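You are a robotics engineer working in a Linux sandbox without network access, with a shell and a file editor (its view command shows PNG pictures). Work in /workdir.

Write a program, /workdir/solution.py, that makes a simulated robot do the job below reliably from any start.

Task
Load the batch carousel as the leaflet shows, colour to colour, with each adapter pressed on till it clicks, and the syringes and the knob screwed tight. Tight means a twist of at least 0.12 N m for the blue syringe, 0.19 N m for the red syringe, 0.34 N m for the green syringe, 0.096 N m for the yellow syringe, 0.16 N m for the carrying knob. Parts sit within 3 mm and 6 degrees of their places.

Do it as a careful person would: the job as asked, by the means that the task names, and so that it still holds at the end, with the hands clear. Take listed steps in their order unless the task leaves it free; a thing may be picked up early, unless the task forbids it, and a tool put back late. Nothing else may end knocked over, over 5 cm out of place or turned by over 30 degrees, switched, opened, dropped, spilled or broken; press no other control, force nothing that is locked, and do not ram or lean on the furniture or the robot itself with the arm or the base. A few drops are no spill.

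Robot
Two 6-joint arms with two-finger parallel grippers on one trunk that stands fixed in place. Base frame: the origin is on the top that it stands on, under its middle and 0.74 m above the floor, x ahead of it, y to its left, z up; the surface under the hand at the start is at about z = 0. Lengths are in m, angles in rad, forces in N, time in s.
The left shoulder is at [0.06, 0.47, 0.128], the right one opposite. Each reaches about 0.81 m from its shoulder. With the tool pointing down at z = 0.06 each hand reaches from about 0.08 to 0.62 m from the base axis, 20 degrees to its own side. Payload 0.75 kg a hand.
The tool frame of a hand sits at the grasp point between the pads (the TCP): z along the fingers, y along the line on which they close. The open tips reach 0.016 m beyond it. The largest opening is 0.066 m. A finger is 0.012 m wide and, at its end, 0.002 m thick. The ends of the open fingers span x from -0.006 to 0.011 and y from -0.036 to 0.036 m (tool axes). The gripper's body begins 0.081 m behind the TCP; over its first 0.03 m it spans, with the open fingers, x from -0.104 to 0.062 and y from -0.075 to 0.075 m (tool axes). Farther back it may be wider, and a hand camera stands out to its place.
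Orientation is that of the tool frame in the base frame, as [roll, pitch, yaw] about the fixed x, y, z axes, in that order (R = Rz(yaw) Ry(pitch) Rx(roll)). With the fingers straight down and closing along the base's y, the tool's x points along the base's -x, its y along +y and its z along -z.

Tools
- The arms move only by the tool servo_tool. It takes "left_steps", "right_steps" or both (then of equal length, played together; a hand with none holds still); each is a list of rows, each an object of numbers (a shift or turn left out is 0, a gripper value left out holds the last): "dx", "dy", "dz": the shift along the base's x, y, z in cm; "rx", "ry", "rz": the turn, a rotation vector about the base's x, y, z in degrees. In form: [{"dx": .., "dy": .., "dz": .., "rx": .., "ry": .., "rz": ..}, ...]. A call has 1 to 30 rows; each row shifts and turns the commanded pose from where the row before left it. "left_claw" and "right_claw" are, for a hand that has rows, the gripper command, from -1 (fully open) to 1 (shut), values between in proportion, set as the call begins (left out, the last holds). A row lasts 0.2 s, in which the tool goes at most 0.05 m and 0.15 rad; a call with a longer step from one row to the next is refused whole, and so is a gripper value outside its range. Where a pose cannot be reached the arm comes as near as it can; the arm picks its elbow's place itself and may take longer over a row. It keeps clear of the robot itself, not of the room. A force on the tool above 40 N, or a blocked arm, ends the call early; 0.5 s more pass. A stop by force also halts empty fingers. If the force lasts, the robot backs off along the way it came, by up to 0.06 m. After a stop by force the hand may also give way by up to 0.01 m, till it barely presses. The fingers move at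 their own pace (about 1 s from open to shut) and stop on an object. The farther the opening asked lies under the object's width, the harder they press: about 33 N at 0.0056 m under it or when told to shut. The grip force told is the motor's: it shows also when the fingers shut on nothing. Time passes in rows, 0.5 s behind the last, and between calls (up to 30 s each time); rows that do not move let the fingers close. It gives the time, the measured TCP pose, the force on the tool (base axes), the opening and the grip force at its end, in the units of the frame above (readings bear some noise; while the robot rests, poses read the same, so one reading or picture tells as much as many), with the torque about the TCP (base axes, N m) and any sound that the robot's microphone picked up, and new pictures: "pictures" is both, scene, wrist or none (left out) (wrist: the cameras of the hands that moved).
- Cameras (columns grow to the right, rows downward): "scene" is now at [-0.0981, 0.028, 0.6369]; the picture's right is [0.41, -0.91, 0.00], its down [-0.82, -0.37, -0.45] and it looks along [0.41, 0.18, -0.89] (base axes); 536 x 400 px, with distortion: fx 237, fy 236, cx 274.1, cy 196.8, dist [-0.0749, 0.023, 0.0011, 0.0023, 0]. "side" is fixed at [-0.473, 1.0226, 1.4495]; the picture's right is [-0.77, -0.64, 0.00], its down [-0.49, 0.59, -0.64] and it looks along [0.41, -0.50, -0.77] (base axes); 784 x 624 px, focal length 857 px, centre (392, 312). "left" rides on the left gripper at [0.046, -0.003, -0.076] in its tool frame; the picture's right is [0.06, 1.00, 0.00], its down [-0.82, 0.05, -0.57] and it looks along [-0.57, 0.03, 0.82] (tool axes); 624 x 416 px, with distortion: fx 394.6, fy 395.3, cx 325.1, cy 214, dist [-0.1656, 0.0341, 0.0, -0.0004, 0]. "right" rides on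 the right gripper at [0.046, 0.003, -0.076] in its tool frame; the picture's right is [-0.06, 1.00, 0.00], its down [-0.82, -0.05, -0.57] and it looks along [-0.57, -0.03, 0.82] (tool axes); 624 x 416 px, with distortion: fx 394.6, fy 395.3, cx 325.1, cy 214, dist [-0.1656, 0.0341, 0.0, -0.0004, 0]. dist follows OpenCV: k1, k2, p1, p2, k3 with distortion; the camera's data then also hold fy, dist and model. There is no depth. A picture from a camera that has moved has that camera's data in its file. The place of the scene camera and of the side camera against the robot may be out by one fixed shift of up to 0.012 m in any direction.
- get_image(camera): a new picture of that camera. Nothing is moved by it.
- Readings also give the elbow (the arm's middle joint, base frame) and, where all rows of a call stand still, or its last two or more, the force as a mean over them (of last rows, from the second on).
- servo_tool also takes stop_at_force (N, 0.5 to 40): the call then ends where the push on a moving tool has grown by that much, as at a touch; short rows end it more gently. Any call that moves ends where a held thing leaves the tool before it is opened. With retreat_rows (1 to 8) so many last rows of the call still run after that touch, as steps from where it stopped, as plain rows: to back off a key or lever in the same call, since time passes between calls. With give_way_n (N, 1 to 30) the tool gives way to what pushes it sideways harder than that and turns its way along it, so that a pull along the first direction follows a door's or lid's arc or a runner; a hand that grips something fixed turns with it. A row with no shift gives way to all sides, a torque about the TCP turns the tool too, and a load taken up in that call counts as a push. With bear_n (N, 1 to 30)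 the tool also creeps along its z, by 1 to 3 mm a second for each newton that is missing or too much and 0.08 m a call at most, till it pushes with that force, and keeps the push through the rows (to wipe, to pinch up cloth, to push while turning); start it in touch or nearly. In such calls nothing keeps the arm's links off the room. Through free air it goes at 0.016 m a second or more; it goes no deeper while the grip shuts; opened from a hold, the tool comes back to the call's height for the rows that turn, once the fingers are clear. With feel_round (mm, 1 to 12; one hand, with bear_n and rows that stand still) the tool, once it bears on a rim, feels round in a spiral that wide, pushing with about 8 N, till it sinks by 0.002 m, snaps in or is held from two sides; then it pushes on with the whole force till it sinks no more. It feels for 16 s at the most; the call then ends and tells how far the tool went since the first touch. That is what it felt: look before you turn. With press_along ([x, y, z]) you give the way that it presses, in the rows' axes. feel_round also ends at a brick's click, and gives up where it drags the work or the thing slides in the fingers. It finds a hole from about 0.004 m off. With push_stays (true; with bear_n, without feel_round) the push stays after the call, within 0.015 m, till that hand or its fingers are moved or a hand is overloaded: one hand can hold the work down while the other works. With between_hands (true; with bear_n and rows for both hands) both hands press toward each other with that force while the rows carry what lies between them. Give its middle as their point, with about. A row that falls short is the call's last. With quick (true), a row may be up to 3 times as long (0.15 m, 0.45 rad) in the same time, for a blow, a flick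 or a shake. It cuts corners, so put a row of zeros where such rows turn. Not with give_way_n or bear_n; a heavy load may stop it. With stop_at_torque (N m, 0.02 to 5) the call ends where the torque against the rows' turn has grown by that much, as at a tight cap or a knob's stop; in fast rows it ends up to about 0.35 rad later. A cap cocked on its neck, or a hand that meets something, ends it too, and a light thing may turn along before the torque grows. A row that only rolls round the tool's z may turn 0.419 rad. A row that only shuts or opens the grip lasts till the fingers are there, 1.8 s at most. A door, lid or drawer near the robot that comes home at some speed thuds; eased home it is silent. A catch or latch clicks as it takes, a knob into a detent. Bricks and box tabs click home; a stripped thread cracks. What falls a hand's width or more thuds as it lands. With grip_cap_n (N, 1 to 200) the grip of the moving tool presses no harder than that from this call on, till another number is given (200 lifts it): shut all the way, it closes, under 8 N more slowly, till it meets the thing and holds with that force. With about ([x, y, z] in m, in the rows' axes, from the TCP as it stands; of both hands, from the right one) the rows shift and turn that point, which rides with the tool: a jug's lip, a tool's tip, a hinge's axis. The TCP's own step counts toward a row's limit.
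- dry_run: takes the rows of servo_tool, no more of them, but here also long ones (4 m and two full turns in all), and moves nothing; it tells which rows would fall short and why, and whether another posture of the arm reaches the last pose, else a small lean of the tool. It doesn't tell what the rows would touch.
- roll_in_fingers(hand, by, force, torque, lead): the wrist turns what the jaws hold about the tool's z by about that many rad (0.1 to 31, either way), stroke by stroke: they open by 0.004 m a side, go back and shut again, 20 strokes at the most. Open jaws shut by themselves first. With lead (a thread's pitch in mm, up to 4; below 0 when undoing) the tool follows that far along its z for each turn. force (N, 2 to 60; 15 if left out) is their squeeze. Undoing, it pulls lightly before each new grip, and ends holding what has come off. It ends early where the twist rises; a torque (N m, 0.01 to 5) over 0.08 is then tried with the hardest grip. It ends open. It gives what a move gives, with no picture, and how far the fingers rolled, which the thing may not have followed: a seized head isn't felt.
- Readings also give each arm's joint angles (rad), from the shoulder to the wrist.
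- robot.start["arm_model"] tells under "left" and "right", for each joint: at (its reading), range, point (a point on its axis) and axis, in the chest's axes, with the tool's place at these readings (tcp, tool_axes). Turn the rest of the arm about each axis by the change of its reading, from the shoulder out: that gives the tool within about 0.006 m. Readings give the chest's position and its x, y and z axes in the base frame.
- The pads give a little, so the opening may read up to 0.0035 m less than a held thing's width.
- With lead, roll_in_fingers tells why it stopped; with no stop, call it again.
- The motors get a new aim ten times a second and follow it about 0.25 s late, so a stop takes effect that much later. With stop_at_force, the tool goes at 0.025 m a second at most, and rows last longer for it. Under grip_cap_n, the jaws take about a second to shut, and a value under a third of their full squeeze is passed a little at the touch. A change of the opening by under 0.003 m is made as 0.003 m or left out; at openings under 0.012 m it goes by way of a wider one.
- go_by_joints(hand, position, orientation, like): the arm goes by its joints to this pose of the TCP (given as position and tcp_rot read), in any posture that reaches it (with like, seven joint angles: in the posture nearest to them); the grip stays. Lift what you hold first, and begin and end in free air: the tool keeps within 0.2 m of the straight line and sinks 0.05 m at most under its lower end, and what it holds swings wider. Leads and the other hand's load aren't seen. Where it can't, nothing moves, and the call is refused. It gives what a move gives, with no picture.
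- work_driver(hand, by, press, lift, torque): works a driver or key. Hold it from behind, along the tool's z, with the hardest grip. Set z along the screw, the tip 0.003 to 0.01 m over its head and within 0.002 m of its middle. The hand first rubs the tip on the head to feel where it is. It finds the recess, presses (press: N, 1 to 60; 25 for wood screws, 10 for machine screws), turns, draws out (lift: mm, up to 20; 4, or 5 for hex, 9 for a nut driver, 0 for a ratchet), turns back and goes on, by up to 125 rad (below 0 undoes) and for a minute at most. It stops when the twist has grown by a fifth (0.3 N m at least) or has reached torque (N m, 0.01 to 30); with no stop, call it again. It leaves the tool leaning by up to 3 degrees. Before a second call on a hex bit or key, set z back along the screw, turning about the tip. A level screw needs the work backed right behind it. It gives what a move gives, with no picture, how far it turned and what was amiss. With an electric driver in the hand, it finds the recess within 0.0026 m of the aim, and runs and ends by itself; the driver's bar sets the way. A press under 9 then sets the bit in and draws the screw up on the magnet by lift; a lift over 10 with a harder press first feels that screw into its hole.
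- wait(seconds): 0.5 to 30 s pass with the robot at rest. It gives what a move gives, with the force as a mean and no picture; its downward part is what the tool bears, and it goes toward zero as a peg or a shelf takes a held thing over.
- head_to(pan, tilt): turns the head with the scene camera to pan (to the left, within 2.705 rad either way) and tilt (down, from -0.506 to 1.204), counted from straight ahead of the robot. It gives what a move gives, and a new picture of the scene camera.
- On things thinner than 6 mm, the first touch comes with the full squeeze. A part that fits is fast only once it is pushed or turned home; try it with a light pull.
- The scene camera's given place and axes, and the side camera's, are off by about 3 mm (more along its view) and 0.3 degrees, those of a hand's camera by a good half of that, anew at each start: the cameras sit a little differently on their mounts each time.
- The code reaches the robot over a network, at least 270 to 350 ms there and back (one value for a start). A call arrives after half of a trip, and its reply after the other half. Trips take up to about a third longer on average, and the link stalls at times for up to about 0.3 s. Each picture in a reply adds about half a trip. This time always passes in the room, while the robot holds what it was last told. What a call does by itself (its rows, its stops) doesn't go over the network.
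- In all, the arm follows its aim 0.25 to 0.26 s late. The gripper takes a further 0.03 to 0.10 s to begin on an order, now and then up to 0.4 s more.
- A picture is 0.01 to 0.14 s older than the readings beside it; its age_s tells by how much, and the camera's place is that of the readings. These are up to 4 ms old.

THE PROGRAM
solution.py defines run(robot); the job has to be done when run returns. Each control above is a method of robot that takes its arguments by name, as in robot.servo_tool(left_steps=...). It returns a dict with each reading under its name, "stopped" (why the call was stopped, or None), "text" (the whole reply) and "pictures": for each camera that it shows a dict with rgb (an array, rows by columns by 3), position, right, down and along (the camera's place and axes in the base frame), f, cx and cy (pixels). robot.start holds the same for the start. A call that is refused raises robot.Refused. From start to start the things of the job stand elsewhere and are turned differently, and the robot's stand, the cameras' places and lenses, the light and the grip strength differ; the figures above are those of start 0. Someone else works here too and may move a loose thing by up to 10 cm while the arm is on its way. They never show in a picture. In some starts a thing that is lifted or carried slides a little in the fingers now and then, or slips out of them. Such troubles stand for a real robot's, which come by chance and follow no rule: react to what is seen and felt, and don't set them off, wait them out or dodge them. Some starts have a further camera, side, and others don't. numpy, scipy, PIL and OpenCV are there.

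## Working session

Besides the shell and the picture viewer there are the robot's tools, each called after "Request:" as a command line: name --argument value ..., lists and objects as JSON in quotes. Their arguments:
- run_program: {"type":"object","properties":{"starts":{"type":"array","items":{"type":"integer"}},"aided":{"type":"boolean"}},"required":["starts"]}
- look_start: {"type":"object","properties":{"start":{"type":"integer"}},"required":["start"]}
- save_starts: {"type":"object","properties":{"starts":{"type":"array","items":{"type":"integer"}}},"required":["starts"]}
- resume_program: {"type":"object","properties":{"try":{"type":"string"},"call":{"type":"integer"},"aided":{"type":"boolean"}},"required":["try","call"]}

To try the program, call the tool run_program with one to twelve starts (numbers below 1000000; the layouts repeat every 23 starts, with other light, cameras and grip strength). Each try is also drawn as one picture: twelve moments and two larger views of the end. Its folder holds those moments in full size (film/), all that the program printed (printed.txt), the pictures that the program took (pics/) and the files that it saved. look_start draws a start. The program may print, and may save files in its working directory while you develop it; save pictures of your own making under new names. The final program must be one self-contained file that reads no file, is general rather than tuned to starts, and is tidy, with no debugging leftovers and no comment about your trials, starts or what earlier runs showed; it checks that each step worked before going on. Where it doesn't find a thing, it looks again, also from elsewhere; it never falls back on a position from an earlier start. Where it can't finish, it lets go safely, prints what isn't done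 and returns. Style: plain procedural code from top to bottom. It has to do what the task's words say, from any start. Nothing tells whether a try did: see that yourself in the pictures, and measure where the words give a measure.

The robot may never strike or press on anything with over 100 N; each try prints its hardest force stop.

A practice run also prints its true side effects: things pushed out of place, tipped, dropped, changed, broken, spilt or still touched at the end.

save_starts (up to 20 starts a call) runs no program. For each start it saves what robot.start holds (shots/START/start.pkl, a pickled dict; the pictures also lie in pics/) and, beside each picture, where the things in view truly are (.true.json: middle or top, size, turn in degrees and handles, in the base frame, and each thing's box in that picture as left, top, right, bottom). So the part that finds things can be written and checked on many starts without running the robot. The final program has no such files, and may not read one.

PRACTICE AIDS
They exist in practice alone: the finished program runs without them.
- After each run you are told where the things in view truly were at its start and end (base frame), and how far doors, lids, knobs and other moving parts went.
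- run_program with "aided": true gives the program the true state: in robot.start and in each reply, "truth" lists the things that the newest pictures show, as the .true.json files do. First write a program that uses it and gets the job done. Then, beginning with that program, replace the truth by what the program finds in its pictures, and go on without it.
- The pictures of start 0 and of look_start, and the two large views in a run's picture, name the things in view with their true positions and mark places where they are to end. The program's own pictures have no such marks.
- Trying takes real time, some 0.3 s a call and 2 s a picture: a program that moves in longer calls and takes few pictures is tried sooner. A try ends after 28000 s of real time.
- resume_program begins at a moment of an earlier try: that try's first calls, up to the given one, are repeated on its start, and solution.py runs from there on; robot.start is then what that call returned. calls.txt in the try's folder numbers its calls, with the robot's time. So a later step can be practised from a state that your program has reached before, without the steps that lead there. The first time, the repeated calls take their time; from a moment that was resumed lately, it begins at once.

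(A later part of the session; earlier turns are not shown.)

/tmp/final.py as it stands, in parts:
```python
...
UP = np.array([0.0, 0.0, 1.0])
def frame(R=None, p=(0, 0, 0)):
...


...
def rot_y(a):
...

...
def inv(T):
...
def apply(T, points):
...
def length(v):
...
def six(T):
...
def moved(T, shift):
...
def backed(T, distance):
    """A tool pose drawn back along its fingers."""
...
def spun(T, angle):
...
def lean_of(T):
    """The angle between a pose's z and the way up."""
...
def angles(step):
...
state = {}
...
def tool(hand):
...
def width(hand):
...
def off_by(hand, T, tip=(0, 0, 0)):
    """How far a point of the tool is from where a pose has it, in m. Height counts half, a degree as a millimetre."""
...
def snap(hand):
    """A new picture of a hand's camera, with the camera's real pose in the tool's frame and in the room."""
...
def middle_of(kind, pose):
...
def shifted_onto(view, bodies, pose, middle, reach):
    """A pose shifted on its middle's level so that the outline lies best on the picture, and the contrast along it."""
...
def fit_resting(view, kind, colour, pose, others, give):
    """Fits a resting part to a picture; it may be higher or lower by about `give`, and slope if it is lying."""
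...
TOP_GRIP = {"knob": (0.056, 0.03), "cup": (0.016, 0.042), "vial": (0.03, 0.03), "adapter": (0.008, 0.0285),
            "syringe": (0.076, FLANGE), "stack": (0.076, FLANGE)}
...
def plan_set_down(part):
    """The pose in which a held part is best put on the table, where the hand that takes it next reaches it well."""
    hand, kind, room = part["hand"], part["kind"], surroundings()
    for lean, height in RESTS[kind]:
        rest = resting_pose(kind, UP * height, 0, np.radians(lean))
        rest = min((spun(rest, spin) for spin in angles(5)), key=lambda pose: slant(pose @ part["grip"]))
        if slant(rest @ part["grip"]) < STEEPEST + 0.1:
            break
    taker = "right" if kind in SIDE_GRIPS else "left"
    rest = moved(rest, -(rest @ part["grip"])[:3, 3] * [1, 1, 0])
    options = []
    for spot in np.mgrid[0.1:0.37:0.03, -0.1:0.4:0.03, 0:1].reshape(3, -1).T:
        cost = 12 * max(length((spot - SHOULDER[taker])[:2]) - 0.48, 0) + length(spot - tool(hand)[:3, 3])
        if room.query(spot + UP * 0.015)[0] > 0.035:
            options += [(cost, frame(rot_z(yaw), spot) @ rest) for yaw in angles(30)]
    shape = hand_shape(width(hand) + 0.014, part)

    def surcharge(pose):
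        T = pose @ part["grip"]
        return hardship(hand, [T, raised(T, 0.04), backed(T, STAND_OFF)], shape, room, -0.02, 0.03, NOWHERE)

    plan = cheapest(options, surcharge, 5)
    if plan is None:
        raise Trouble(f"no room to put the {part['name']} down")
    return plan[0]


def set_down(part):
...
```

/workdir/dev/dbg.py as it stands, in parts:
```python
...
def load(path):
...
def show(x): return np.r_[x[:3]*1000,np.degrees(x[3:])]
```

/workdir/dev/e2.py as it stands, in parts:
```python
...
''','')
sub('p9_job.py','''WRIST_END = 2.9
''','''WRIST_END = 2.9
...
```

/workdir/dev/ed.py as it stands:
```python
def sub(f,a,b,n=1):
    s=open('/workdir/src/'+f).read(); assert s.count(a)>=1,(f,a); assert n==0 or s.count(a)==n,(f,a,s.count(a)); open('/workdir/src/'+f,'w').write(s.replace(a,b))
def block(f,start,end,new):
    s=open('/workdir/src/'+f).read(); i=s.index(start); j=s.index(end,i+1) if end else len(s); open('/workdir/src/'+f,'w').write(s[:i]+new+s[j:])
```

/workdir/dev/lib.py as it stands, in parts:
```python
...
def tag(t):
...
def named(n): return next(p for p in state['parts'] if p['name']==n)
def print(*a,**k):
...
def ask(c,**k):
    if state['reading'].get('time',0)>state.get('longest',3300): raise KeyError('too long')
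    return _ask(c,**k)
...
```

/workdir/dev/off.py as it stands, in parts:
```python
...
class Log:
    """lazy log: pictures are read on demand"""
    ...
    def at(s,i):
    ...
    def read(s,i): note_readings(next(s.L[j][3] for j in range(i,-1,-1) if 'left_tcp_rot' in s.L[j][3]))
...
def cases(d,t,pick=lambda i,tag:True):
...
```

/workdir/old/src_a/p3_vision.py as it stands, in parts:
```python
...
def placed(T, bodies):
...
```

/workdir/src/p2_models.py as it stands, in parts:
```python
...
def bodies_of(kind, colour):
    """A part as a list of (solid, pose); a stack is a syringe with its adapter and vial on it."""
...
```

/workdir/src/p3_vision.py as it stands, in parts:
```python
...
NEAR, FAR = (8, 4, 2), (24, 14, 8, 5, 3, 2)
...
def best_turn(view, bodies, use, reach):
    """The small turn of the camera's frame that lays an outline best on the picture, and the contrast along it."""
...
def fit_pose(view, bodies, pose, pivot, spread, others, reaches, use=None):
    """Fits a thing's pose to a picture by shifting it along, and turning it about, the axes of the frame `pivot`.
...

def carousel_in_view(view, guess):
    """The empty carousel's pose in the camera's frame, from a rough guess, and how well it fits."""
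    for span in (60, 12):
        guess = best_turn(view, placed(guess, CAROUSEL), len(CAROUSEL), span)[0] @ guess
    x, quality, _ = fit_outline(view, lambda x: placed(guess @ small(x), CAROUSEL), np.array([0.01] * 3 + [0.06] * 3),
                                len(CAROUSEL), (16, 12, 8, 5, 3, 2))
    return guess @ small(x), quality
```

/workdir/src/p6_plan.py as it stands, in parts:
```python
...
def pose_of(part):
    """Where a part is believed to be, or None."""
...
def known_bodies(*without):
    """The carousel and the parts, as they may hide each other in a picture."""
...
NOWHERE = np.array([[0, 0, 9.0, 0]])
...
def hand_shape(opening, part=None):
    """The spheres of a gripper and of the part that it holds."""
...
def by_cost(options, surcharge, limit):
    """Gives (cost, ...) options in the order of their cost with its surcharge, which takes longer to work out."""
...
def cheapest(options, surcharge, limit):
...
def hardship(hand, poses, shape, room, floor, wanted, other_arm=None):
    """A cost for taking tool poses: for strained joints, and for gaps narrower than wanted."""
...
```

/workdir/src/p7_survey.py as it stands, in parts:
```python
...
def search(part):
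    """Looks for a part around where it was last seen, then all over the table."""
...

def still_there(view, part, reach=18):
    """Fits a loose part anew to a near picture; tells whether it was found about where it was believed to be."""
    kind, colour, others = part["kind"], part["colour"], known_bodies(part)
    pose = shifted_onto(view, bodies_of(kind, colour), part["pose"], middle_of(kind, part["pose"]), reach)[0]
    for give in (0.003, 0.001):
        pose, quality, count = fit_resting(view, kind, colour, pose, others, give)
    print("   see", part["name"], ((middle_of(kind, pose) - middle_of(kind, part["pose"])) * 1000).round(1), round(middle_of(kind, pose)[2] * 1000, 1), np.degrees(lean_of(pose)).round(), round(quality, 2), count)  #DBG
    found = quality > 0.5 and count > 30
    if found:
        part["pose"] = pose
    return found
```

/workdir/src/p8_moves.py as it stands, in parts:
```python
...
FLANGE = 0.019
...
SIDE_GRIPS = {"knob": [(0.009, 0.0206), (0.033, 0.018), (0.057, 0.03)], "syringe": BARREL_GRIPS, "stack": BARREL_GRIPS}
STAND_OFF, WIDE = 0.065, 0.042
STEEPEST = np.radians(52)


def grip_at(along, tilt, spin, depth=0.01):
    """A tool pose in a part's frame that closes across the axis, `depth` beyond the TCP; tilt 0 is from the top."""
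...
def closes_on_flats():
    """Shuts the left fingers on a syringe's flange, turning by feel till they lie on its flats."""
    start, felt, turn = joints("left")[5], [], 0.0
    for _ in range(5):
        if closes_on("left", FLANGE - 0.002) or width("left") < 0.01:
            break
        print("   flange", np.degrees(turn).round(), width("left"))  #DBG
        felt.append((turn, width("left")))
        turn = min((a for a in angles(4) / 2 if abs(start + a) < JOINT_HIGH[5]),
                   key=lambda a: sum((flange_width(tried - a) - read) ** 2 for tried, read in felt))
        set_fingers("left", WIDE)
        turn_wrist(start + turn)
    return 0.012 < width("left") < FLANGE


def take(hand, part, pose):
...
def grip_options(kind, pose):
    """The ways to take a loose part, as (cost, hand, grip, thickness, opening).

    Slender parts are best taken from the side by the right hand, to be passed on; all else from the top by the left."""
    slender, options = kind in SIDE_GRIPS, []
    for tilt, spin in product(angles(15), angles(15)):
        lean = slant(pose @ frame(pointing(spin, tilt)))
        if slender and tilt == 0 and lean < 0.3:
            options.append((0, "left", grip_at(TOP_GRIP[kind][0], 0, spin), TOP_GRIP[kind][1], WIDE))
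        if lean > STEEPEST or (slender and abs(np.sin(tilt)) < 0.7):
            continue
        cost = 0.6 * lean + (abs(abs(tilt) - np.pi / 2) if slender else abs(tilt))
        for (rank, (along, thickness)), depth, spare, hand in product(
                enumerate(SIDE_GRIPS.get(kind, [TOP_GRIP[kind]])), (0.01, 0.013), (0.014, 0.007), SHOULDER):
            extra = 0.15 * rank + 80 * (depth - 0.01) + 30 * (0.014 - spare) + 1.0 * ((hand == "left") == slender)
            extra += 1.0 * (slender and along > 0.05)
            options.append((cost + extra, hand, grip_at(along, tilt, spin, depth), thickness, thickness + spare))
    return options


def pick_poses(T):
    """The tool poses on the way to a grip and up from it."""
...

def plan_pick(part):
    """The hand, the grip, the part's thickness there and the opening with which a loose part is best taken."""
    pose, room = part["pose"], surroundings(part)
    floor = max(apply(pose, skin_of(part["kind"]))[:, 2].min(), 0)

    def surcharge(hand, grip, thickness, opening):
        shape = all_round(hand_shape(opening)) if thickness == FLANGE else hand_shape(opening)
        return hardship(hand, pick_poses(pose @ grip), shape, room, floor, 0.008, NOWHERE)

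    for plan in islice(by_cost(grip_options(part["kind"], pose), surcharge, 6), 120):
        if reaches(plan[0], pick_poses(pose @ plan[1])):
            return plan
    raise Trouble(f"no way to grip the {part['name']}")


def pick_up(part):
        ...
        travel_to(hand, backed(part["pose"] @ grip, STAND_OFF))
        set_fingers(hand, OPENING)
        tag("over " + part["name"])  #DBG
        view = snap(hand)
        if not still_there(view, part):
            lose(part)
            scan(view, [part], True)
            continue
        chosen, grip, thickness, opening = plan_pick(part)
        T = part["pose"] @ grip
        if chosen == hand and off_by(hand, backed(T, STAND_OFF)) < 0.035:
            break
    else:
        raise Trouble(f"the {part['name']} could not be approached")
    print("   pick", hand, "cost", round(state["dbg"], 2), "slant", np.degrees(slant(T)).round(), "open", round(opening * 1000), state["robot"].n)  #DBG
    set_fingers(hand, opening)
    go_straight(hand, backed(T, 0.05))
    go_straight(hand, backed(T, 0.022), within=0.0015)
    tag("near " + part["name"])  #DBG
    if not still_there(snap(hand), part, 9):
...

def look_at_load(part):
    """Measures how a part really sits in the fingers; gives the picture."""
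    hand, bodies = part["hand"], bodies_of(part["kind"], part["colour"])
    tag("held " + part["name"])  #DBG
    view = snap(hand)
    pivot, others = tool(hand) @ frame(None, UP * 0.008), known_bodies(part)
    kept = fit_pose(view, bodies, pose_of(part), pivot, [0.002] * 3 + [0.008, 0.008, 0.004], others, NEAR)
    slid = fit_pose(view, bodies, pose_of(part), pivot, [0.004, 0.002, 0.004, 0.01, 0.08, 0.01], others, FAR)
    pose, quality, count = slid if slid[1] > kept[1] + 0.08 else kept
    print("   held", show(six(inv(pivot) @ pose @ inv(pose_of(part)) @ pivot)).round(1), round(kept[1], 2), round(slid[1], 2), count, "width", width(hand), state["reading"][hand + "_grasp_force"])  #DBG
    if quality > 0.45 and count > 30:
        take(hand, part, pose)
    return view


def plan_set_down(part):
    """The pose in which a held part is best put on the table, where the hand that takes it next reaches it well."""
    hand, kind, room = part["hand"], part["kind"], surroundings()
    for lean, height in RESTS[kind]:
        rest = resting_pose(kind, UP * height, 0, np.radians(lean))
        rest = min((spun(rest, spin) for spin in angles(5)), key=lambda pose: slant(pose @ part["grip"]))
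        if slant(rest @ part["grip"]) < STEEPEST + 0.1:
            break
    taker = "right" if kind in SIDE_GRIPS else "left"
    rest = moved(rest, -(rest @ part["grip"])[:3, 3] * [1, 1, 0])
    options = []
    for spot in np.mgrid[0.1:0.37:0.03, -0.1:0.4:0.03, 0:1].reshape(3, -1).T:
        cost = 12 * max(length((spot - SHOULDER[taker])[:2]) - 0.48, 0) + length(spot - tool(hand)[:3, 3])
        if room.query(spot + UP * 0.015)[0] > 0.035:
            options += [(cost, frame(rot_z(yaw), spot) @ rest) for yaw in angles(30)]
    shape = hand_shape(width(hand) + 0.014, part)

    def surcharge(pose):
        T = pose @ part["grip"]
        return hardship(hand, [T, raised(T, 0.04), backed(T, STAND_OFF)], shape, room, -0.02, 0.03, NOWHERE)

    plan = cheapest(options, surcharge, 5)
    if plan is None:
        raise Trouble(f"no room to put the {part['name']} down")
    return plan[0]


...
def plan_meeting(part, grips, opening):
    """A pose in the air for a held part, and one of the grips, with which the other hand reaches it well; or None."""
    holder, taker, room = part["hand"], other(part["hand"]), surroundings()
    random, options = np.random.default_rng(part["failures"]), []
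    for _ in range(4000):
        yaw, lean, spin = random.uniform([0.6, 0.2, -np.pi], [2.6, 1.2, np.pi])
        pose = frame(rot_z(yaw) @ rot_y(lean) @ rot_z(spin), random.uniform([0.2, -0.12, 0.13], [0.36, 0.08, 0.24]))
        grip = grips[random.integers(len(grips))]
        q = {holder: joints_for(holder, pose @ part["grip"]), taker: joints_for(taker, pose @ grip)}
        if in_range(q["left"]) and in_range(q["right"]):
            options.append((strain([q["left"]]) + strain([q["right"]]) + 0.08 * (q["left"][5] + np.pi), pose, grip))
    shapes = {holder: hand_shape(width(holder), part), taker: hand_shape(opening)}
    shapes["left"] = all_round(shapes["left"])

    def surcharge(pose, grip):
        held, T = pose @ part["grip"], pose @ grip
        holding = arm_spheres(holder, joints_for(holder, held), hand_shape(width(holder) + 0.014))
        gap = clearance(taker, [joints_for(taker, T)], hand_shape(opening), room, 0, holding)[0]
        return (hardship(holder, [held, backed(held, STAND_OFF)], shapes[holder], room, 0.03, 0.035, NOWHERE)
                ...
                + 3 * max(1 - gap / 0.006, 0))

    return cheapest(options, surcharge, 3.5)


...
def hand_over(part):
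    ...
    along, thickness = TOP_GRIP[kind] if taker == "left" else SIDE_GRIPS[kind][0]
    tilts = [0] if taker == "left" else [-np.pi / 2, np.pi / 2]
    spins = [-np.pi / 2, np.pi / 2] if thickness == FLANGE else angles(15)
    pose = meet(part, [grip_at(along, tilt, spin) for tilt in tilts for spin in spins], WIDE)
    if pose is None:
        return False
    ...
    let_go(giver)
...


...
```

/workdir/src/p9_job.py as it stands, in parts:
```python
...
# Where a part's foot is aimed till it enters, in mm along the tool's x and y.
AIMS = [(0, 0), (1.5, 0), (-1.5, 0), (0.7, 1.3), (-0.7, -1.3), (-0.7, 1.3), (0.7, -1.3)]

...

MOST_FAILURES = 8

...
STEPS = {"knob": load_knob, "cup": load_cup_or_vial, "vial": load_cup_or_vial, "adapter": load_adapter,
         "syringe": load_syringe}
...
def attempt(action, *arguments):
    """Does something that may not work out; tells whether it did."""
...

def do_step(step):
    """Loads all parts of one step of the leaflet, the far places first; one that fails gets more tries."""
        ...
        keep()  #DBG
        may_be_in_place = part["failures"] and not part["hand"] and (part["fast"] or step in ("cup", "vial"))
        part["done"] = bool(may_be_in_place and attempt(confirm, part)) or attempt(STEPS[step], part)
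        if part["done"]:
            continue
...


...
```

```bash
cd /workdir/dev; cat /tmp/r1.txt /tmp/r2.txt | wc -l; cat > v6.py <<'E'
from off import *
for s in sys.argv[1:]:
  for s,i,tg,hand,kind,P,F in pickle.load(open(f'/tmp/held_{s}.pkl','rb')):
    if s=='47' and i>875: continue
    ends=[[0,0,0],UP*TOP_GRIP[kind][0]]; d=lambda A,B: length(apply(A,ends)-apply(B,ends)).max()*1000
    ev=lambda j: F[j][2]*(F[j][1]-0.4)
    b=max(range(len(F)),key=ev)
    if d(F[b][0],F[0][0])>1.5 and ev(b)>ev(0)+4:
        f=lambda j: f'{show(six(F[j][0]@inv(P)))[[0,1,2,4]].round().astype(int)} q{F[j][1]:.2f} n{F[j][2]}'
        print(s,i,tg[5:9],kind[:3],hand[0],'kept',f(0),'| best',b,f(b),'gain',round(ev(b)-ev(0)))
E
python3 v6.py 47 60 64 62
```

```text
9
47 93 knob kno l kept [1 1 1 0] q0.68 n131 | best 4 [0 1 1 4] q0.90 n136 gain 32
47 95 knob kno l kept [0 0 0 0] q0.87 n113 | best 3 [0 0 0 2] q0.91 n116 gain 7
47 122 knob kno l kept [0 0 0 0] q0.75 n113 | best 3 [ 0  0  0 -2] q0.89 n110 gain 14
47 868 yell syr r kept [1 0 0 0] q0.10 n339 | best 2 [ 0  1  7 46] q0.83 n180 gain 178
47 871 yell syr r kept [0 0 1 0] q0.07 n328 | best 3 [ 2  1  4 46] q0.54 n147 gain 130
47 875 yell syr r kept [-1  0  2  0] q0.09 n319 | best 2 [ 2  1  4 46] q0.54 n146 gain 120
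60 998 blue syr l kept [0 1 0 0] q0.44 n174 | best 3 [-5  1  3  6] q0.65 n203 gain 43
60 1006 blue syr l kept [ 1 -1 -1  0] q0.29 n142 | best 4 [-6  0  6  0] q0.71 n144 gain 60
60 1011 blue syr l kept [0 0 0 0] q0.60 n138 | best 3 [-7  0 10  6] q0.88 n155 gain 46
60 1015 blue syr l kept [0 0 0 0] q0.62 n138 | best 3 [-6  0  9  6] q0.89 n152 gain 45
60 1023 blue syr l kept [0 0 0 0] q0.55 n130 | best 4 [-6  0  9  6] q0.77 n144 gain 34
60 1027 blue syr l kept [ 0  0 -1  0] q0.63 n136 | best 3 [-6  0  9  6] q0.90 n148 gain 42
60 1031 blue syr l kept [0 0 0 0] q0.64 n136 | best 3 [-7  0 10  6] q0.90 n148 gain 41
60 1035 blue syr l kept [0 0 0 0] q0.53 n137 | best 3 [-7  1 10  6] q0.88 n154 gain 56
60 1046 blue syr r kept [ 0  0 -1  0] q0.45 n146 | best 1 [ 0  0 -2 -2] q0.55 n142 gain 14
64 837 gree sta l kept [-1  0  1 -1] q0.60 n255 | best 2 [ 0  0  0 -1] q0.69 n250 gain 20
64 1122 blue syr r kept [0 0 0 0] q0.59 n152 | best 1 [ 0  0  5 10] q0.68 n138 gain 10
64 1138 blue syr r kept [0 0 1 0] q0.59 n140 | best 5 [-1  0  0 -4] q0.66 n141 gain 10
64 1142 blue syr r kept [0 0 0 0] q0.60 n135 | best 5 [ 0  0 -1 -5] q0.69 n135 gain 12
64 1146 blue syr r kept [0 0 0 0] q0.58 n125 | best 5 [ 0  0 -2 -5] q0.63 n128 gain 7
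64 1164 blue syr l kept [ 2 -1 -3  0] q0.61 n170 | best 2 [ 1 -1 -1  2] q0.70 n174 gain 15
64 1167 blue syr l kept [0 0 0 0] q0.65 n183 | best 2 [-1  0  2  1] q0.76 n182 gain 19
64 1189 blue syr r kept [ 1  0 -1  0] q0.54 n228 | best 2 [ 1  0 -4  2] q0.72 n226 gain 41
62 336 gree cup l kept [0 0 0 0] q0.93 n56 | best 3 [-4 -1  0 20] q0.97 n64 gain 7
62 718 gree syr l kept [0 0 0 0] q0.28 n169 | best 1 [-3 -1  0  3] q0.63 n180 gain 63
62 910 yell syr l kept [1 0 2 0] q0.61 n164 | best 4 [0 0 3 1] q0.70 n168 gain 15
62 996 red  syr r kept [1 0 3 0] q0.14 n301 | best 1 [-1 -1  4 18] q0.70 n288 gain 165
```

```bash
cd /workdir/dev; cat > e3.py <<'E'
from ed import *
sub('p3_vision.py','''def carousel_in_view(''','''def evidence(fit):
    """How much a picture speaks for a fit: matching outline points count for it, the others against it."""
    _, quality, count = fit
    return count * (quality - 0.4)


def carousel_in_view(''')
block('p8_moves.py','def look_at_load','def plan_set_down','''def swung_poses(view, bodies, pose, pivot):
    """The poses, swung about the closing line and shifted, in which a held part best matches a picture."""
    camera, tries = inv(view["pose"]), []
    point = apply(camera, pivot[:3, 3])
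    for angle in SWINGS:
        swung = pivot @ frame(rot_y(angle)) @ inv(pivot) @ pose
        turn, contrast = best_turn(view, placed(camera @ swung, bodies), len(bodies), 15)
        tries.append((contrast, moved(swung, view["pose"][:3, :3] @ (apply(turn, point) - point))))
    return [swung for _, swung in sorted(tries, key=lambda t: -t[0])[:4]]


def look_at_load(part):
    """Measures how a part really sits in the fingers, where it may have slid or swung; gives the picture."""
    hand, bodies, believed = part["hand"], bodies_of(part["kind"], part["colour"]), pose_of(part)
    tag("held " + part["name"])  #DBG
    view = snap(hand)
    pivot, others = tool(hand) @ frame(None, UP * 0.008), known_bodies(part)
    kept = fit_pose(view, bodies, believed, pivot, [0.002] * 3 + [0.008, 0.008, 0.004], others, NEAR)
    starts = [believed] + (swung_poses(view, bodies, believed, pivot) if kept[1] < 0.8 else [])
    slid = max((fit_pose(view, bodies, start, pivot, [0.004, 0.002, 0.004, 0.008, 0.05, 0.008], others, FAR[1:])
                for start in starts), key=evidence)
    pose, quality, count = slid if evidence(slid) > evidence(kept) + 13 else kept
    print("   held", show(six(inv(pivot) @ pose @ inv(believed) @ pivot)).round(1), round(kept[1], 2), round(slid[1], 2), count, "width", width(hand), state["robot"].n)  #DBG
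    if quality > 0.45 and count > 30:
        take(hand, part, pose)
    return view


''')
sub('p8_moves.py','''STEEPEST = np.radians(52)
''','''STEEPEST = np.radians(52)
SWINGS = np.radians([0] + [side * angle for angle in (3, 6, 10, 15, 21, 28, 36, 45, 55, 65, 75, 90) for side in (-1, 1)])
''')
block('p7_survey.py','def still_there',None,'''def still_there(view, part, reach=18):
    """Fits a loose part anew to a near picture; tells whether it was found about where it was believed to be."""
    kind, colour, others, fits = part["kind"], part["colour"], known_bodies(part), []
    middle = frame(None, middle_of(kind, part["pose"]))
    for yaw in (0, -0.12, 0.12) if kind in SIDE_GRIPS else (0,):
        turned = spun(middle, yaw) @ inv(middle) @ part["pose"]
        for pose in (turned, shifted_onto(view, bodies_of(kind, colour), turned, middle[:3, 3], reach)[0]):
            pose = fit_resting(view, kind, colour, pose, others, 0.003)[0]
            fits.append(fit_resting(view, kind, colour, pose, others, 0.001))
    pose, quality, count = max(fits, key=evidence)
    print("   see", part["name"], ((middle_of(kind, pose) - middle_of(kind, part["pose"])) * 1000).round(1), round(middle_of(kind, pose)[2] * 1000, 1), np.degrees(lean_of(pose)).round(), round(quality, 2), count)  #DBG
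    found = quality > 0.5 and count > 30
    if found:
        part["pose"] = pose
    return found
''')
E
python3 e3.py; cat /tmp/r1.txt /tmp/r2.txt | wc -l; cat > v7.py <<'E'
from off import *
import io,contextlib
def old(view,part,reach):
    kind, colour, others = part["kind"], part["colour"], known_bodies(part)
    pose = shifted_onto(view, bodies_of(kind, colour), part["pose"], middle_of(kind, part["pose"]), reach)[0]
    for give in (0.003, 0.001): pose, quality, count = fit_resting(view, kind, colour, pose, others, give)
    return pose,quality,count
for s in sys.argv[1:]:
  seen={}
  def pick(i,t):
      seen[t]=seen.get(t,0)+1; return t[:4] in('over','near') and seen[t]<=2 and ('knob' in t or 'syr' in t)
  for i,tg,v in cases(f'036_start{s}','',pick):
    part=named(tg[5:]); r=18 if tg[:4]=='over' else 9; o=old(v,part,r); P=part['pose']
    sg=np.sign((inv(tool(v['hand']))@P)[0,2])
    b=io.StringIO()
    with contextlib.redirect_stdout(b): ok=still_there(v,part,r)
    ends=[[0,0,0],UP*0.07]; d=length(apply(o[0],ends)-apply(part['pose'],ends)).max()*1000
    if d>1.5 or not ok: print(s,i,tg[:4],'tilt',-sg,f'old {o[1]:.2f} {o[2]} d {d:.1f}',b.getvalue().strip())
E
export OMP_NUM_THREADS=1 OPENBLAS_NUM_THREADS=1; time python3 v7.py 49 58 65 62 47 60 64
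```

```text
9
49 68 over tilt -1.0 old 0.42 96 d 9.0 see knob [-0.1  2.9 -3.6] 11.0 81.0 0.9 96
49 119 over tilt -1.0 old 0.25 101 d 3.4 see knob [-0.6  2.9  0.1] 14.8 84.0 0.26 101
58 69 over tilt -1.0 old 0.24 94 d 7.0 see knob [-0.6 -6.9 -0.3] 14.1 84.0 0.24 94
58 73 over tilt -1.0 old 0.24 93 d 4.3 see knob [-0.8 -0.3 -1.1] 13.2 82.0 1.0 93
65 70 over tilt -1.0 old 0.33 91 d 9.5 see knob [ 0.6  1.5 -0.6] 14.0 82.0 0.79 92
65 75 over tilt -1.0 old 0.35 92 d 6.3 see knob [ 1.   0.8 -0.6] 13.1 82.0 0.8 91
62 70 over tilt -1.0 old 0.24 100 d 9.6 see knob [-0.1  0.1 -0.1] 14.6 83.0 0.82 110
62 120 over tilt -1.0 old 0.29 101 d 5.9 see knob [ 0.6 -0.4 -0.4] 14.1 83.0 0.84 100
47 628 over tilt 1.0 old 0.61 236 d 4.2 see green syringe [-0.8 -5.8  8.2] 17.6 91.0 0.72 232
60 770 over tilt 1.0 old 0.79 256 d 1.9 see yellow syringe [ 1.5 -1.4  0. ] 9.0 89.0 0.82 255
60 973 over tilt -1.0 old 1.00 115 d 2.2 see blue syringe [-1.7  1.4  0.5] 18.1 90.0 1.0 118
real	0m49.053s
user	0m22.906s
sys	0m0.702s
```

```bash
cd /workdir/dev; cat > e4.py <<'E'
from ed import *
sub('p8_moves.py','''    Slender parts are best taken from the side by the right hand, to be passed on; all else from the top by the left."""''',
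'''    Slender parts are best taken from the side by the right hand, to be passed on, and with their top in sight of its
    camera; all else from the top by the left."""''')
sub('p8_moves.py','''(abs(abs(tilt) - np.pi / 2) if slender else abs(tilt))''','''(abs(abs(tilt) - np.pi / 2) + 0.8 * (tilt < 0) if slender else abs(tilt))''')
sub('p8_moves.py','''def plan_pick(part):
    """The hand, the grip, the part's thickness there and the opening with which a loose part is best taken."""
''','''def standing_off(hand, T):
    return off_by(hand, backed(T, STAND_OFF)) < 0.035


def plan_pick(part, reluctance):
    """The hand, the grip, the part's thickness there and the opening with which a loose part is best taken.

    Grips that a hand is not already standing off cost `reluctance` more."""
''')
sub('p8_moves.py','''        return hardship(hand, pick_poses(pose @ grip), shape, room, floor, 0.008, NOWHERE)

    for plan in islice(by_cost(grip_options(part["kind"], pose), surcharge, 6), 120):''','''        return hardship(hand, pick_poses(pose @ grip), shape, room, floor, 0.008, NOWHERE)

    options = [(cost + reluctance * (not standing_off(hand, pose @ grip)), hand, grip, *rest)
               for cost, hand, grip, *rest in grip_options(part["kind"], pose)]
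    for plan in islice(by_cost(options, surcharge, 6.5 + reluctance), 120):''')
sub('p8_moves.py','''    for _ in range(5):
        if part["pose"] is None:
            search(part)
        hand, grip, thickness, opening = plan_pick(part)
''','''    for reluctance in (0.3, 0.6, 1.0, 1.5, 2.0):
        if part["pose"] is None:
            search(part)
        hand, grip, thickness, opening = plan_pick(part, reluctance)
''')
sub('p8_moves.py','''        chosen, grip, thickness, opening = plan_pick(part)
        T = part["pose"] @ grip
        if chosen == hand and off_by(hand, backed(T, STAND_OFF)) < 0.035:
''','''        chosen, grip, thickness, opening = plan_pick(part, reluctance)
        T = part["pose"] @ grip
        if chosen == hand and standing_off(hand, T):
''')
sub('p8_moves.py','''    tilts = [0] if taker == "left" else [-np.pi / 2, np.pi / 2]
''','''    tilt = 0 if taker == "left" else np.pi / 2
''')
sub('p8_moves.py','''[grip_at(along, tilt, spin) for tilt in tilts for spin in spins]''','''[grip_at(along, tilt, spin) for spin in spins]''')
E
python3 e4.py; cat /tmp/r1.txt /tmp/r2.txt | wc -l; cat > v8.py <<'E'
from off import *
import time
reaches=lambda *a:True
import lib; lib.reaches=reaches
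for s in sys.argv[1:]:
    L=Log(f'036_start{s}'); L.at(60); o=[]
    P=[p for p in state['parts'] if p['kind'] in SIDE_GRIPS and p['pose'] is not None]
    for p in P:
        if p['kind']=='syringe':
            for q in state['parts']:
                if q['kind']!='syringe': q['seated']=True
        t=time.process_time()
        try: hand,grip,th,op=plan_pick(p,0)
        except Trouble: o.append(p['name'][:4]+' none'); continue
        c=state['dbg']; t=time.process_time()-t; g=inv(grip); txt=f"{p['name'][:4]} {hand[0]} {c:.1f} {'+' if g[0,2]<0 else '-'} {apply(grip,UP*.01)[2]*1000:.0f}"
        if hand=='right':
            p.update(hand=hand,grip=grip); state['reading']['right_width']=th-.002; along,th=TOP_GRIP[p['kind']]
            m=plan_meeting(p,[grip_at(along,0,a) for a in ([-np.pi/2,np.pi/2] if th==FLANGE else angles(15))],WIDE); txt+=f" m{state['dbg']:.1f}" if m else ' mNone'; p['hand']=None
        o.append(txt+f' {t:.0f}s')
    print(s,' | '.join(o),flush=True)
E
export OMP_NUM_THREADS=1 OPENBLAS_NUM_THREADS=1; time python3 v8.py 46 47 49 51 53 54 57 58 60 62 64 65
```

```text
10
46 knob r 0.1 + 9 m0.2 0s | yell r 1.1 + 29 m1.6 1s | gree r 0.3 + 28 m0.2 0s | red  r 0.1 + 28 m0.2 0s | blue r 0.1 + 28 m0.2 0s
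47 knob r 1.3 + 8 m0.3 0s | yell r 0.0 + 28 m0.2 0s | gree r 1.5 + 40 m0.3 1s | red  r 1.1 + 28 m0.2 1s | blue r 0.6 + 28 m0.2 0s
49 knob l 1.1 + 9 0s | yell r 0.5 + 28 m0.2 0s | gree r 0.1 + 28 m0.2 0s | red  r 0.1 + 28 m0.2 0s | blue r 0.2 + 28 m0.2 0s
51 knob l 1.2 + 9 0s | yell r 0.8 + 28 m0.3 0s | gree r 0.6 + 40 m0.2 1s | red  r 0.1 + 28 m0.2 0s | blue r 0.8 + 28 m3.0 0s
53 knob r 0.7 + 33 m0.3 0s | yell r 0.1 + 28 m0.2 0s | gree l 1.2 + 28 1s | red  l 1.2 + 28 0s | blue r 1.4 + 28 mNone 0s
54 knob l 2.5 + 57 1s | yell r 0.0 + 28 m0.2 0s | gree r 0.1 + 28 m0.2 0s | red  r 0.8 + 28 m3.0 0s | blue l 1.1 + 28 0s
57 knob r 1.7 + 34 m2.9 0s | yell r 0.1 + 28 m0.2 0s | gree r 0.9 + 28 m0.2 1s | red  l 1.4 + 40 1s | blue r 0.1 + 28 m0.2 0s
58 knob r 0.3 + 9 m0.2 0s | yell r 0.1 + 28 m0.2 0s | gree l 1.0 + 28 0s | red  r 0.1 + 28 m0.2 0s | blue r 0.1 + 28 m0.2 0s
60 knob r 2.1 + 33 m0.3 1s | yell r 0.1 + 28 m0.2 0s | gree r 0.1 + 28 m0.2 0s | red  r 0.0 + 28 m0.2 0s | blue r 2.5 + 58 mNone 1s
62 knob r 0.1 + 9 m0.2 0s | yell r 0.1 + 28 m0.2 0s | gree l 3.0 + 58 2s | red  r 0.2 + 28 m0.2 0s | blue l 1.2 + 28 0s
64 knob r 1.3 + 8 m0.3 0s | yell r 0.7 + 28 m0.2 0s | gree r 0.2 + 28 m0.2 0s | red  r 0.1 + 28 m0.2 0s | blue r 0.3 + 28 m0.2 0s
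65 knob l 1.1 + 9 0s | yell r 3.1 - 58 m0.7 3s | gree r 0.3 + 28 m0.2 0s | red  r 1.4 + 27 m0.3 1s | blue r 0.1 + 28 m0.2 0s
real	2m34.909s
user	1m52.714s
sys	0m0.691s
```

```bash
cd /workdir/dev; cat > v9.py <<'E'
from off import *
for kind in ('syringe','knob'):
  for along,th in SIDE_GRIPS[kind]:
    row=[]
    for tilt in (45,60,75,90,105,120,135,-45,-60,-75,-90,-105):
        A=hand_shape(th+.014); A=np.c_[apply(grip_at(along,np.radians(tilt),0),A[:,:3]),A[:,3]]; g=[]
        for sp in ([-np.pi/2,np.pi/2] if kind=='syringe' else angles(15)):
            B=hand_shape(WIDE); g.append((cdist(A[:,:3],apply(grip_at(TOP_GRIP[kind][0],0,sp),B[:,:3]))-A[:,3:]-B[:,3]).min())
        row.append(round(max(g)*1000))
    print(kind,along,row)
E
python3 v9.py
```

```text
syringe 0.028 [-32, -23, 0, 30, 36, 40, 41, -33, -11, 18, 30, 36]
syringe 0.04 [-40, -31, 0, 21, 26, 29, 31, -29, -16, 11, 21, 26]
syringe 0.02 [-27, -28, 1, 33, 43, 47, 48, -30, -6, 21, 37, 43]
syringe 0.058 [-39, -41, -11, 11, 13, 16, 18, -14, -13, 6, 11, 13]
knob 0.009 [-32, -13, 16, 30, 36, 40, 41, 3, 15, 23, 30, 36]
knob 0.033 [-40, -23, 1, 13, 16, 19, 22, -12, -3, 6, 13, 16]
knob 0.057 [-48, -14, -7, 10, 13, 15, 16, -24, -11, 6, 10, 13]
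```

```bash
cd /workdir/dev; cat > e5.py <<'E'
from ed import *
sub('p8_moves.py','''            extra = 0.15 * rank + 80 * (depth - 0.01) + 30 * (0.014 - spare) + 1.0 * ((hand == "left") == slender)
            extra += 1.0 * (slender and along > 0.05)
''','''            final = hand == "right" and along < 0.05 and not -1.2 < tilt < 1.4 if slender else hand == "left"
            extra = 0.15 * rank + 80 * (depth - 0.01) + 30 * (0.014 - spare) + 1.2 * (not final)
''')
sub('p8_moves.py','''    camera; all else from the top by the left."""''','''    camera; all else from the top by the left. With other grips the part has to be set down and taken anew."""''')
sub('p8_moves.py','return cheapest(options, surcharge, 3.5)','return cheapest(options, surcharge, 2.6)')
E
python3 e5.py; cat /tmp/r1.txt /tmp/r2.txt | wc -l; export OMP_NUM_THREADS=1 OPENBLAS_NUM_THREADS=1; time python3 v8.py 46 47 51 53 54 57 60 62 65
```

```text
12
46 knob r 0.1 + 9 m0.2 0s | yell r 1.7 - 41 m0.3 0s | gree r 0.3 + 28 m0.2 0s | red  r 0.1 + 28 m0.2 0s | blue r 0.1 + 28 m0.2 0s
47 knob r 1.3 + 8 m0.3 0s | yell r 0.0 + 28 m0.2 0s | gree r 1.5 + 40 m0.3 1s | red  r 1.1 + 28 m0.2 1s | blue r 0.6 + 28 m0.2 0s
51 knob l 1.4 + 9 0s | yell r 0.8 + 28 m0.3 0s | gree r 0.6 + 40 m0.2 0s | red  r 0.1 + 28 m0.2 0s | blue r 0.8 + 40 m0.2 0s
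53 knob r 0.7 + 33 m0.3 0s | yell r 0.1 + 28 m0.2 0s | gree r 1.3 + 27 m0.3 1s | red  l 1.4 + 28 0s | blue r 2.6 + 28 mNone 0s
54 knob l 1.7 + 57 0s | yell r 0.0 + 28 m0.2 0s | gree r 0.1 + 28 m0.2 0s | red  r 1.0 + 28 m0.3 0s | blue l 1.3 + 28 0s
57 knob r 2.4 - 34 m0.3 1s | yell r 0.1 + 28 m0.2 0s | gree r 0.9 + 28 m0.2 0s | red  l 1.6 + 40 1s | blue r 0.1 + 28 m0.2 0s
60 knob r 2.1 + 33 m0.3 1s | yell r 0.1 + 28 m0.2 0s | gree r 0.1 + 28 m0.2 0s | red  r 0.0 + 28 m0.2 0s | blue r 2.7 + 58 mNone 2s
62 knob r 0.1 + 9 m0.2 0s | yell r 0.1 + 28 m0.2 0s | gree l 2.2 + 58 1s | red  r 0.2 + 28 m0.2 0s | blue l 1.4 + 28 1s
65 knob l 1.3 + 9 0s | yell r 3.1 - 28 m0.3 2s | gree r 0.3 + 28 m0.2 0s | red  r 1.4 + 27 m0.3 1s | blue r 0.1 + 28 m0.2 0s
real	1m16.081s
user	1m10.145s
sys	0m0.530s
```

```bash
cd /workdir/dev; cat > e6.py <<'E'
from ed import *
sub('p8_moves.py','''            final = hand == "right" and along < 0.05 and not -1.2 < tilt < 1.4 if slender else hand == "left"
            extra = 0.15 * rank + 80 * (depth - 0.01) + 30 * (0.014 - spare) + 1.2 * (not final)
''','''            top_is_free = along < 0.05 and not -1.2 < tilt < 1.4
            will_do = (hand == "right" and top_is_free) if slender else hand == "left"
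            extra = 0.15 * rank + 80 * (depth - 0.01) + 30 * (0.014 - spare) + 1.2 * (not will_do)
''')
sub('p8_moves.py','''        if room.query(spot + UP * 0.015)[0] > 0.035:
''','''        if room.query(spot + UP * 0.015)[0] > 0.035 and length((spot - middle_of(kind, part["pose"]))[:2]) > 0.06:
''')
sub('p8_moves.py','''    """The pose in which a held part is best put on the table, where the hand that takes it next reaches it well."""''',
'''    """The pose in which a held part is best put on the table: at a new place that the next hand reaches well."""''')
sub('p9_job.py','MOST_FAILURES = 8','MOST_FAILURES = 9')
sub('p9_job.py','''def do_step(step):''','''def load(step, part):
    """One try at a part. After a failure it may be in place all the same; after several it gets a fresh grip."""
    if part["hand"]:
        if part["failures"] % 3 == 0:
            set_down(part)
    elif part["failures"] and (part["fast"] or step in ("cup", "vial")) and attempt(confirm, part):
        return
    STEPS[step](part)


def do_step(step):''')
sub('p9_job.py','''        may_be_in_place = part["failures"] and not part["hand"] and (part["fast"] or step in ("cup", "vial"))
        part["done"] = bool(may_be_in_place and attempt(confirm, part)) or attempt(STEPS[step], part)
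''','''        part["done"] = attempt(load, step, part)
''')
sub('p9_job.py','(-0.7, 1.3), (0.7, -1.3)]','(-0.7, 1.3), (0.7, -1.3), (2.8, 0), (-2.8, 0)]')
E
python3 e6.py; cd ..; sed -i "s/state.get('longest',3300)/state.get('longest',3400)/" dev/lib.py; python3 dev/build.py debug; python3 dev/build.py final /tmp/final.py; cat > dev/names.py <<'E'
import ast,sys,builtins
src=open(sys.argv[1]).read(); t=ast.parse(src)
top={n.name for n in t.body if isinstance(n,(ast.FunctionDef,ast.ClassDef))}
for n in t.body:
    if isinstance(n,(ast.Import,ast.ImportFrom)): top|={a.asname or a.name for a in n.names}
    elif not isinstance(n,(ast.FunctionDef,ast.ClassDef)): top|={x.id for x in ast.walk(n) if isinstance(x,ast.Name) and isinstance(x.ctx,ast.Store)}
used={x.id for x in ast.walk(t) if isinstance(x,ast.Name) and isinstance(x.ctx,ast.Load)}
for f in t.body:
    if isinstance(f,ast.FunctionDef):
        loc={x.id for x in ast.walk(f) if isinstance(x,ast.Name) and isinstance(x.ctx,ast.Store)}|{x.arg for x in ast.walk(f) if isinstance(x,ast.arg)}|{x.name for x in ast.walk(f) if isinstance(x,(ast.FunctionDef,ast.ExceptHandler)) and x is not f}
        ld={x.id for x in ast.walk(f) if isinstance(x,ast.Name) and isinstance(x.ctx,ast.Load)}
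        if ld-loc-top-set(dir(builtins)): print('undefined',f.name,ld-loc-top-set(dir(builtins)))
        if loc-ld-{'_'}: print('unused local',f.name,loc-ld-{'_'})
        if loc&top: print('shadows',f.name,loc&top)
print('unused',top-used-{'run'}); print('long lines',sum(len(l)>130 for l in src.splitlines()))
E
python3 dev/names.py /tmp/final.py; grep -n "^def load\b\|^def load(" solution.py
```

```text
2095 lines
1972 lines
shadows rot_y {'c'}
shadows rot_z {'c'}
shadows spun {'angle'}
shadows level {'angle'}
shadows wrap {'angle'}
shadows solid {'angle'}
shadows shape_of {'c'}
shadows bodies_of {'colour'}
shadows ring_place {'colour'}
shadows distance_from_fingers {'side'}
shadows find_edges {'c'}
shadows fit_outline {'reaches'}
shadows fit_pose {'reaches'}
shadows go_straight {'attempt'}
shadows looking_at {'point'}
shadows colour_mask {'c'}
shadows find_carousel {'c', 'colour'}
shadows share_painted {'c', 'colour'}
shadows fit_resting {'colour'}
shadows blobs {'c'}
shadows explain {'colour'}
shadows hand_spheres {'side'}
shadows new_part {'colour'}
shadows scan {'c', 'colour'}
shadows look_at {'point'}
shadows still_there {'colour'}
shadows grip_at {'along'}
shadows turn_wrist {'angle'}
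shadows flange_width {'along'}
shadows grip_options {'along'}
shadows swung_poses {'point', 'angle'}
shadows hand_over {'along'}
shadows sits_right {'colour'}
shadows start_thread {'along'}
shadows run {'colour'}
unused set()
long lines 0
1936:def load(step, part):
2037:def load(path):
```

```bash
cd /workdir/dev; python3 - <<'E'
from ed import *
sub('p9_job.py','def load(step, part):','def try_part(step, part):')
sub('p9_job.py','attempt(load, step, part)','attempt(try_part, step, part)')
E
cat > v10.py <<'E'
from off import *
import lib
for s,I in ((47,(93,868)),(60,(998,)),(64,(1122,)),(62,(996,)),(51,range(60,440)),(58,range(60,175))):
  for i,tg,v in cases(f'036_start{s}','held',lambda i,t:i in I):
    part=named(tg[5:]); lib.snap=lambda h:v
    if s in(51,58) and part['hand']=='right': continue
    class R: n=i
    state['robot']=R; look_at_load(part); del state['robot']
E
python3 v10.py | cut -c1-100; cd ..; python3 dev/build.py debug
```

```text
   held [ 0.4  0.5  1.2 -0.1  3.9  0. ] 0.68 0.9 136 width 0.028 93
   held [ 0.   1.4  6.9  0.3 45.6  0.7] 0.1 0.83 179 width 0.015 868
   held [-4.9  0.9  2.9 -0.3  6.1  0. ] 0.44 0.64 205 width 0.0164 998
   held [-0.1 -0.   0.3  0.   0.  -0. ] 0.59 0.67 152 width 0.0155 1122
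   held [-0.7 -0.7  3.6  0.  17.6  0.2] 0.14 0.7 288 width 0.0155 996
   held [ 0.5  0.2 -0.8  0.   0.4  0. ] 0.72 0.81 226 width 0.0156 119
   held [-0.   0.2 -0.5  0.   0.2  0. ] 0.9 0.89 136 width 0.0283 278
   held [-0.1 -0.  -0.  -0.  -0.3 -0. ] 0.89 0.89 120 width 0.0283 280
   held [ 0.3 -0.  -0.3  0.2 -2.9  0. ] 0.74 0.89 118 width 0.0283 287
   held [ 0.  0. -0. -0. -0. -0.] 0.88 0.89 107 width 0.0283 289
   held [-0.1  0.1  0.  -0.2 -0.1 -0. ] 0.75 0.88 114 width 0.0283 295
   held [-0.5  0.   0.5  0.2  3.3  0. ] 0.74 0.85 121 width 0.0283 299
   held [ 0.5 -0.  -1.  -0.1 -0.  -0. ] 0.9 0.91 135 width 0.0283 327
   held [-0.  -0.  -0.1 -0.1 -0.2  0. ] 0.83 0.81 121 width 0.0283 329
   held [ 0.4 -0.  -0.3 -0.2 -3.8 -0. ] 0.71 0.84 114 width 0.0283 336
   held [-0. -0. -0.  0. -0.  0.] 0.74 0.76 126 width 0.0283 340
   held [-0.8  0.1 -0.  -0.1  0.3 -0. ] 0.95 0.94 135 width 0.0281 375
   held [-0.1  0.  -0.1  0.  -0.2  0. ] 0.85 0.86 121 width 0.0281 377
   held [ 0.1  0.2 -0.3 -0.2 -0.1  0. ] 0.76 0.86 123 width 0.0281 383
   held [ 0.1  0.  -0.2 -0.1  0.3 -0. ] 0.85 0.72 130 width 0.0281 387
   held [ 0.2 -0.5 -0.1 -0.2  0.   0. ] 0.91 0.91 134 width 0.0281 414
   held [-0.1 -0.  -0.   0.  -0.3  0. ] 0.82 0.87 122 width 0.0281 416
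   held [ 0.1  0.1 -0.3 -0.2 -0.1 -0. ] 0.76 0.85 122 width 0.0281 424
   held [-0.  -0.   0.  -0.1 -0.1  0. ] 0.76 0.86 121 width 0.0281 426
   held [-1.1 -0.3 -0.1  0.2 -0.1  0. ] 0.83 0.83 133 width 0.0286 121
   held [ 0.  -0.  -0.1  0.1 -0.3 -0. ] 0.88 0.87 120 width 0.0286 123
   held [ 0.  -0.  -0.1  0.4 -0.1  0. ] 0.77 0.9 119 width 0.0286 131
   held [-0.5 -0.  -0.1  0.1  0.2  0. ] 0.78 0.76 129 width 0.0278 135
   held [-0.3  0.4  0.  -0.4 -0.  -0. ] 0.92 0.93 133 width 0.0281 165
   held [-0.1 -0.   0.  -0.1 -0.2  0. ] 0.86 0.9 118 width 0.0281 167
2095 lines
```

```bash
cd /workdir/dev; python3 - <<'E'
from ed import *
sub('p8_moves.py','evidence(kept) + 13 else','evidence(kept) + 5 + 0.04 * kept[2] else')
E
cd ..; python3 dev/build.py debug
```

```text
2095 lines
```

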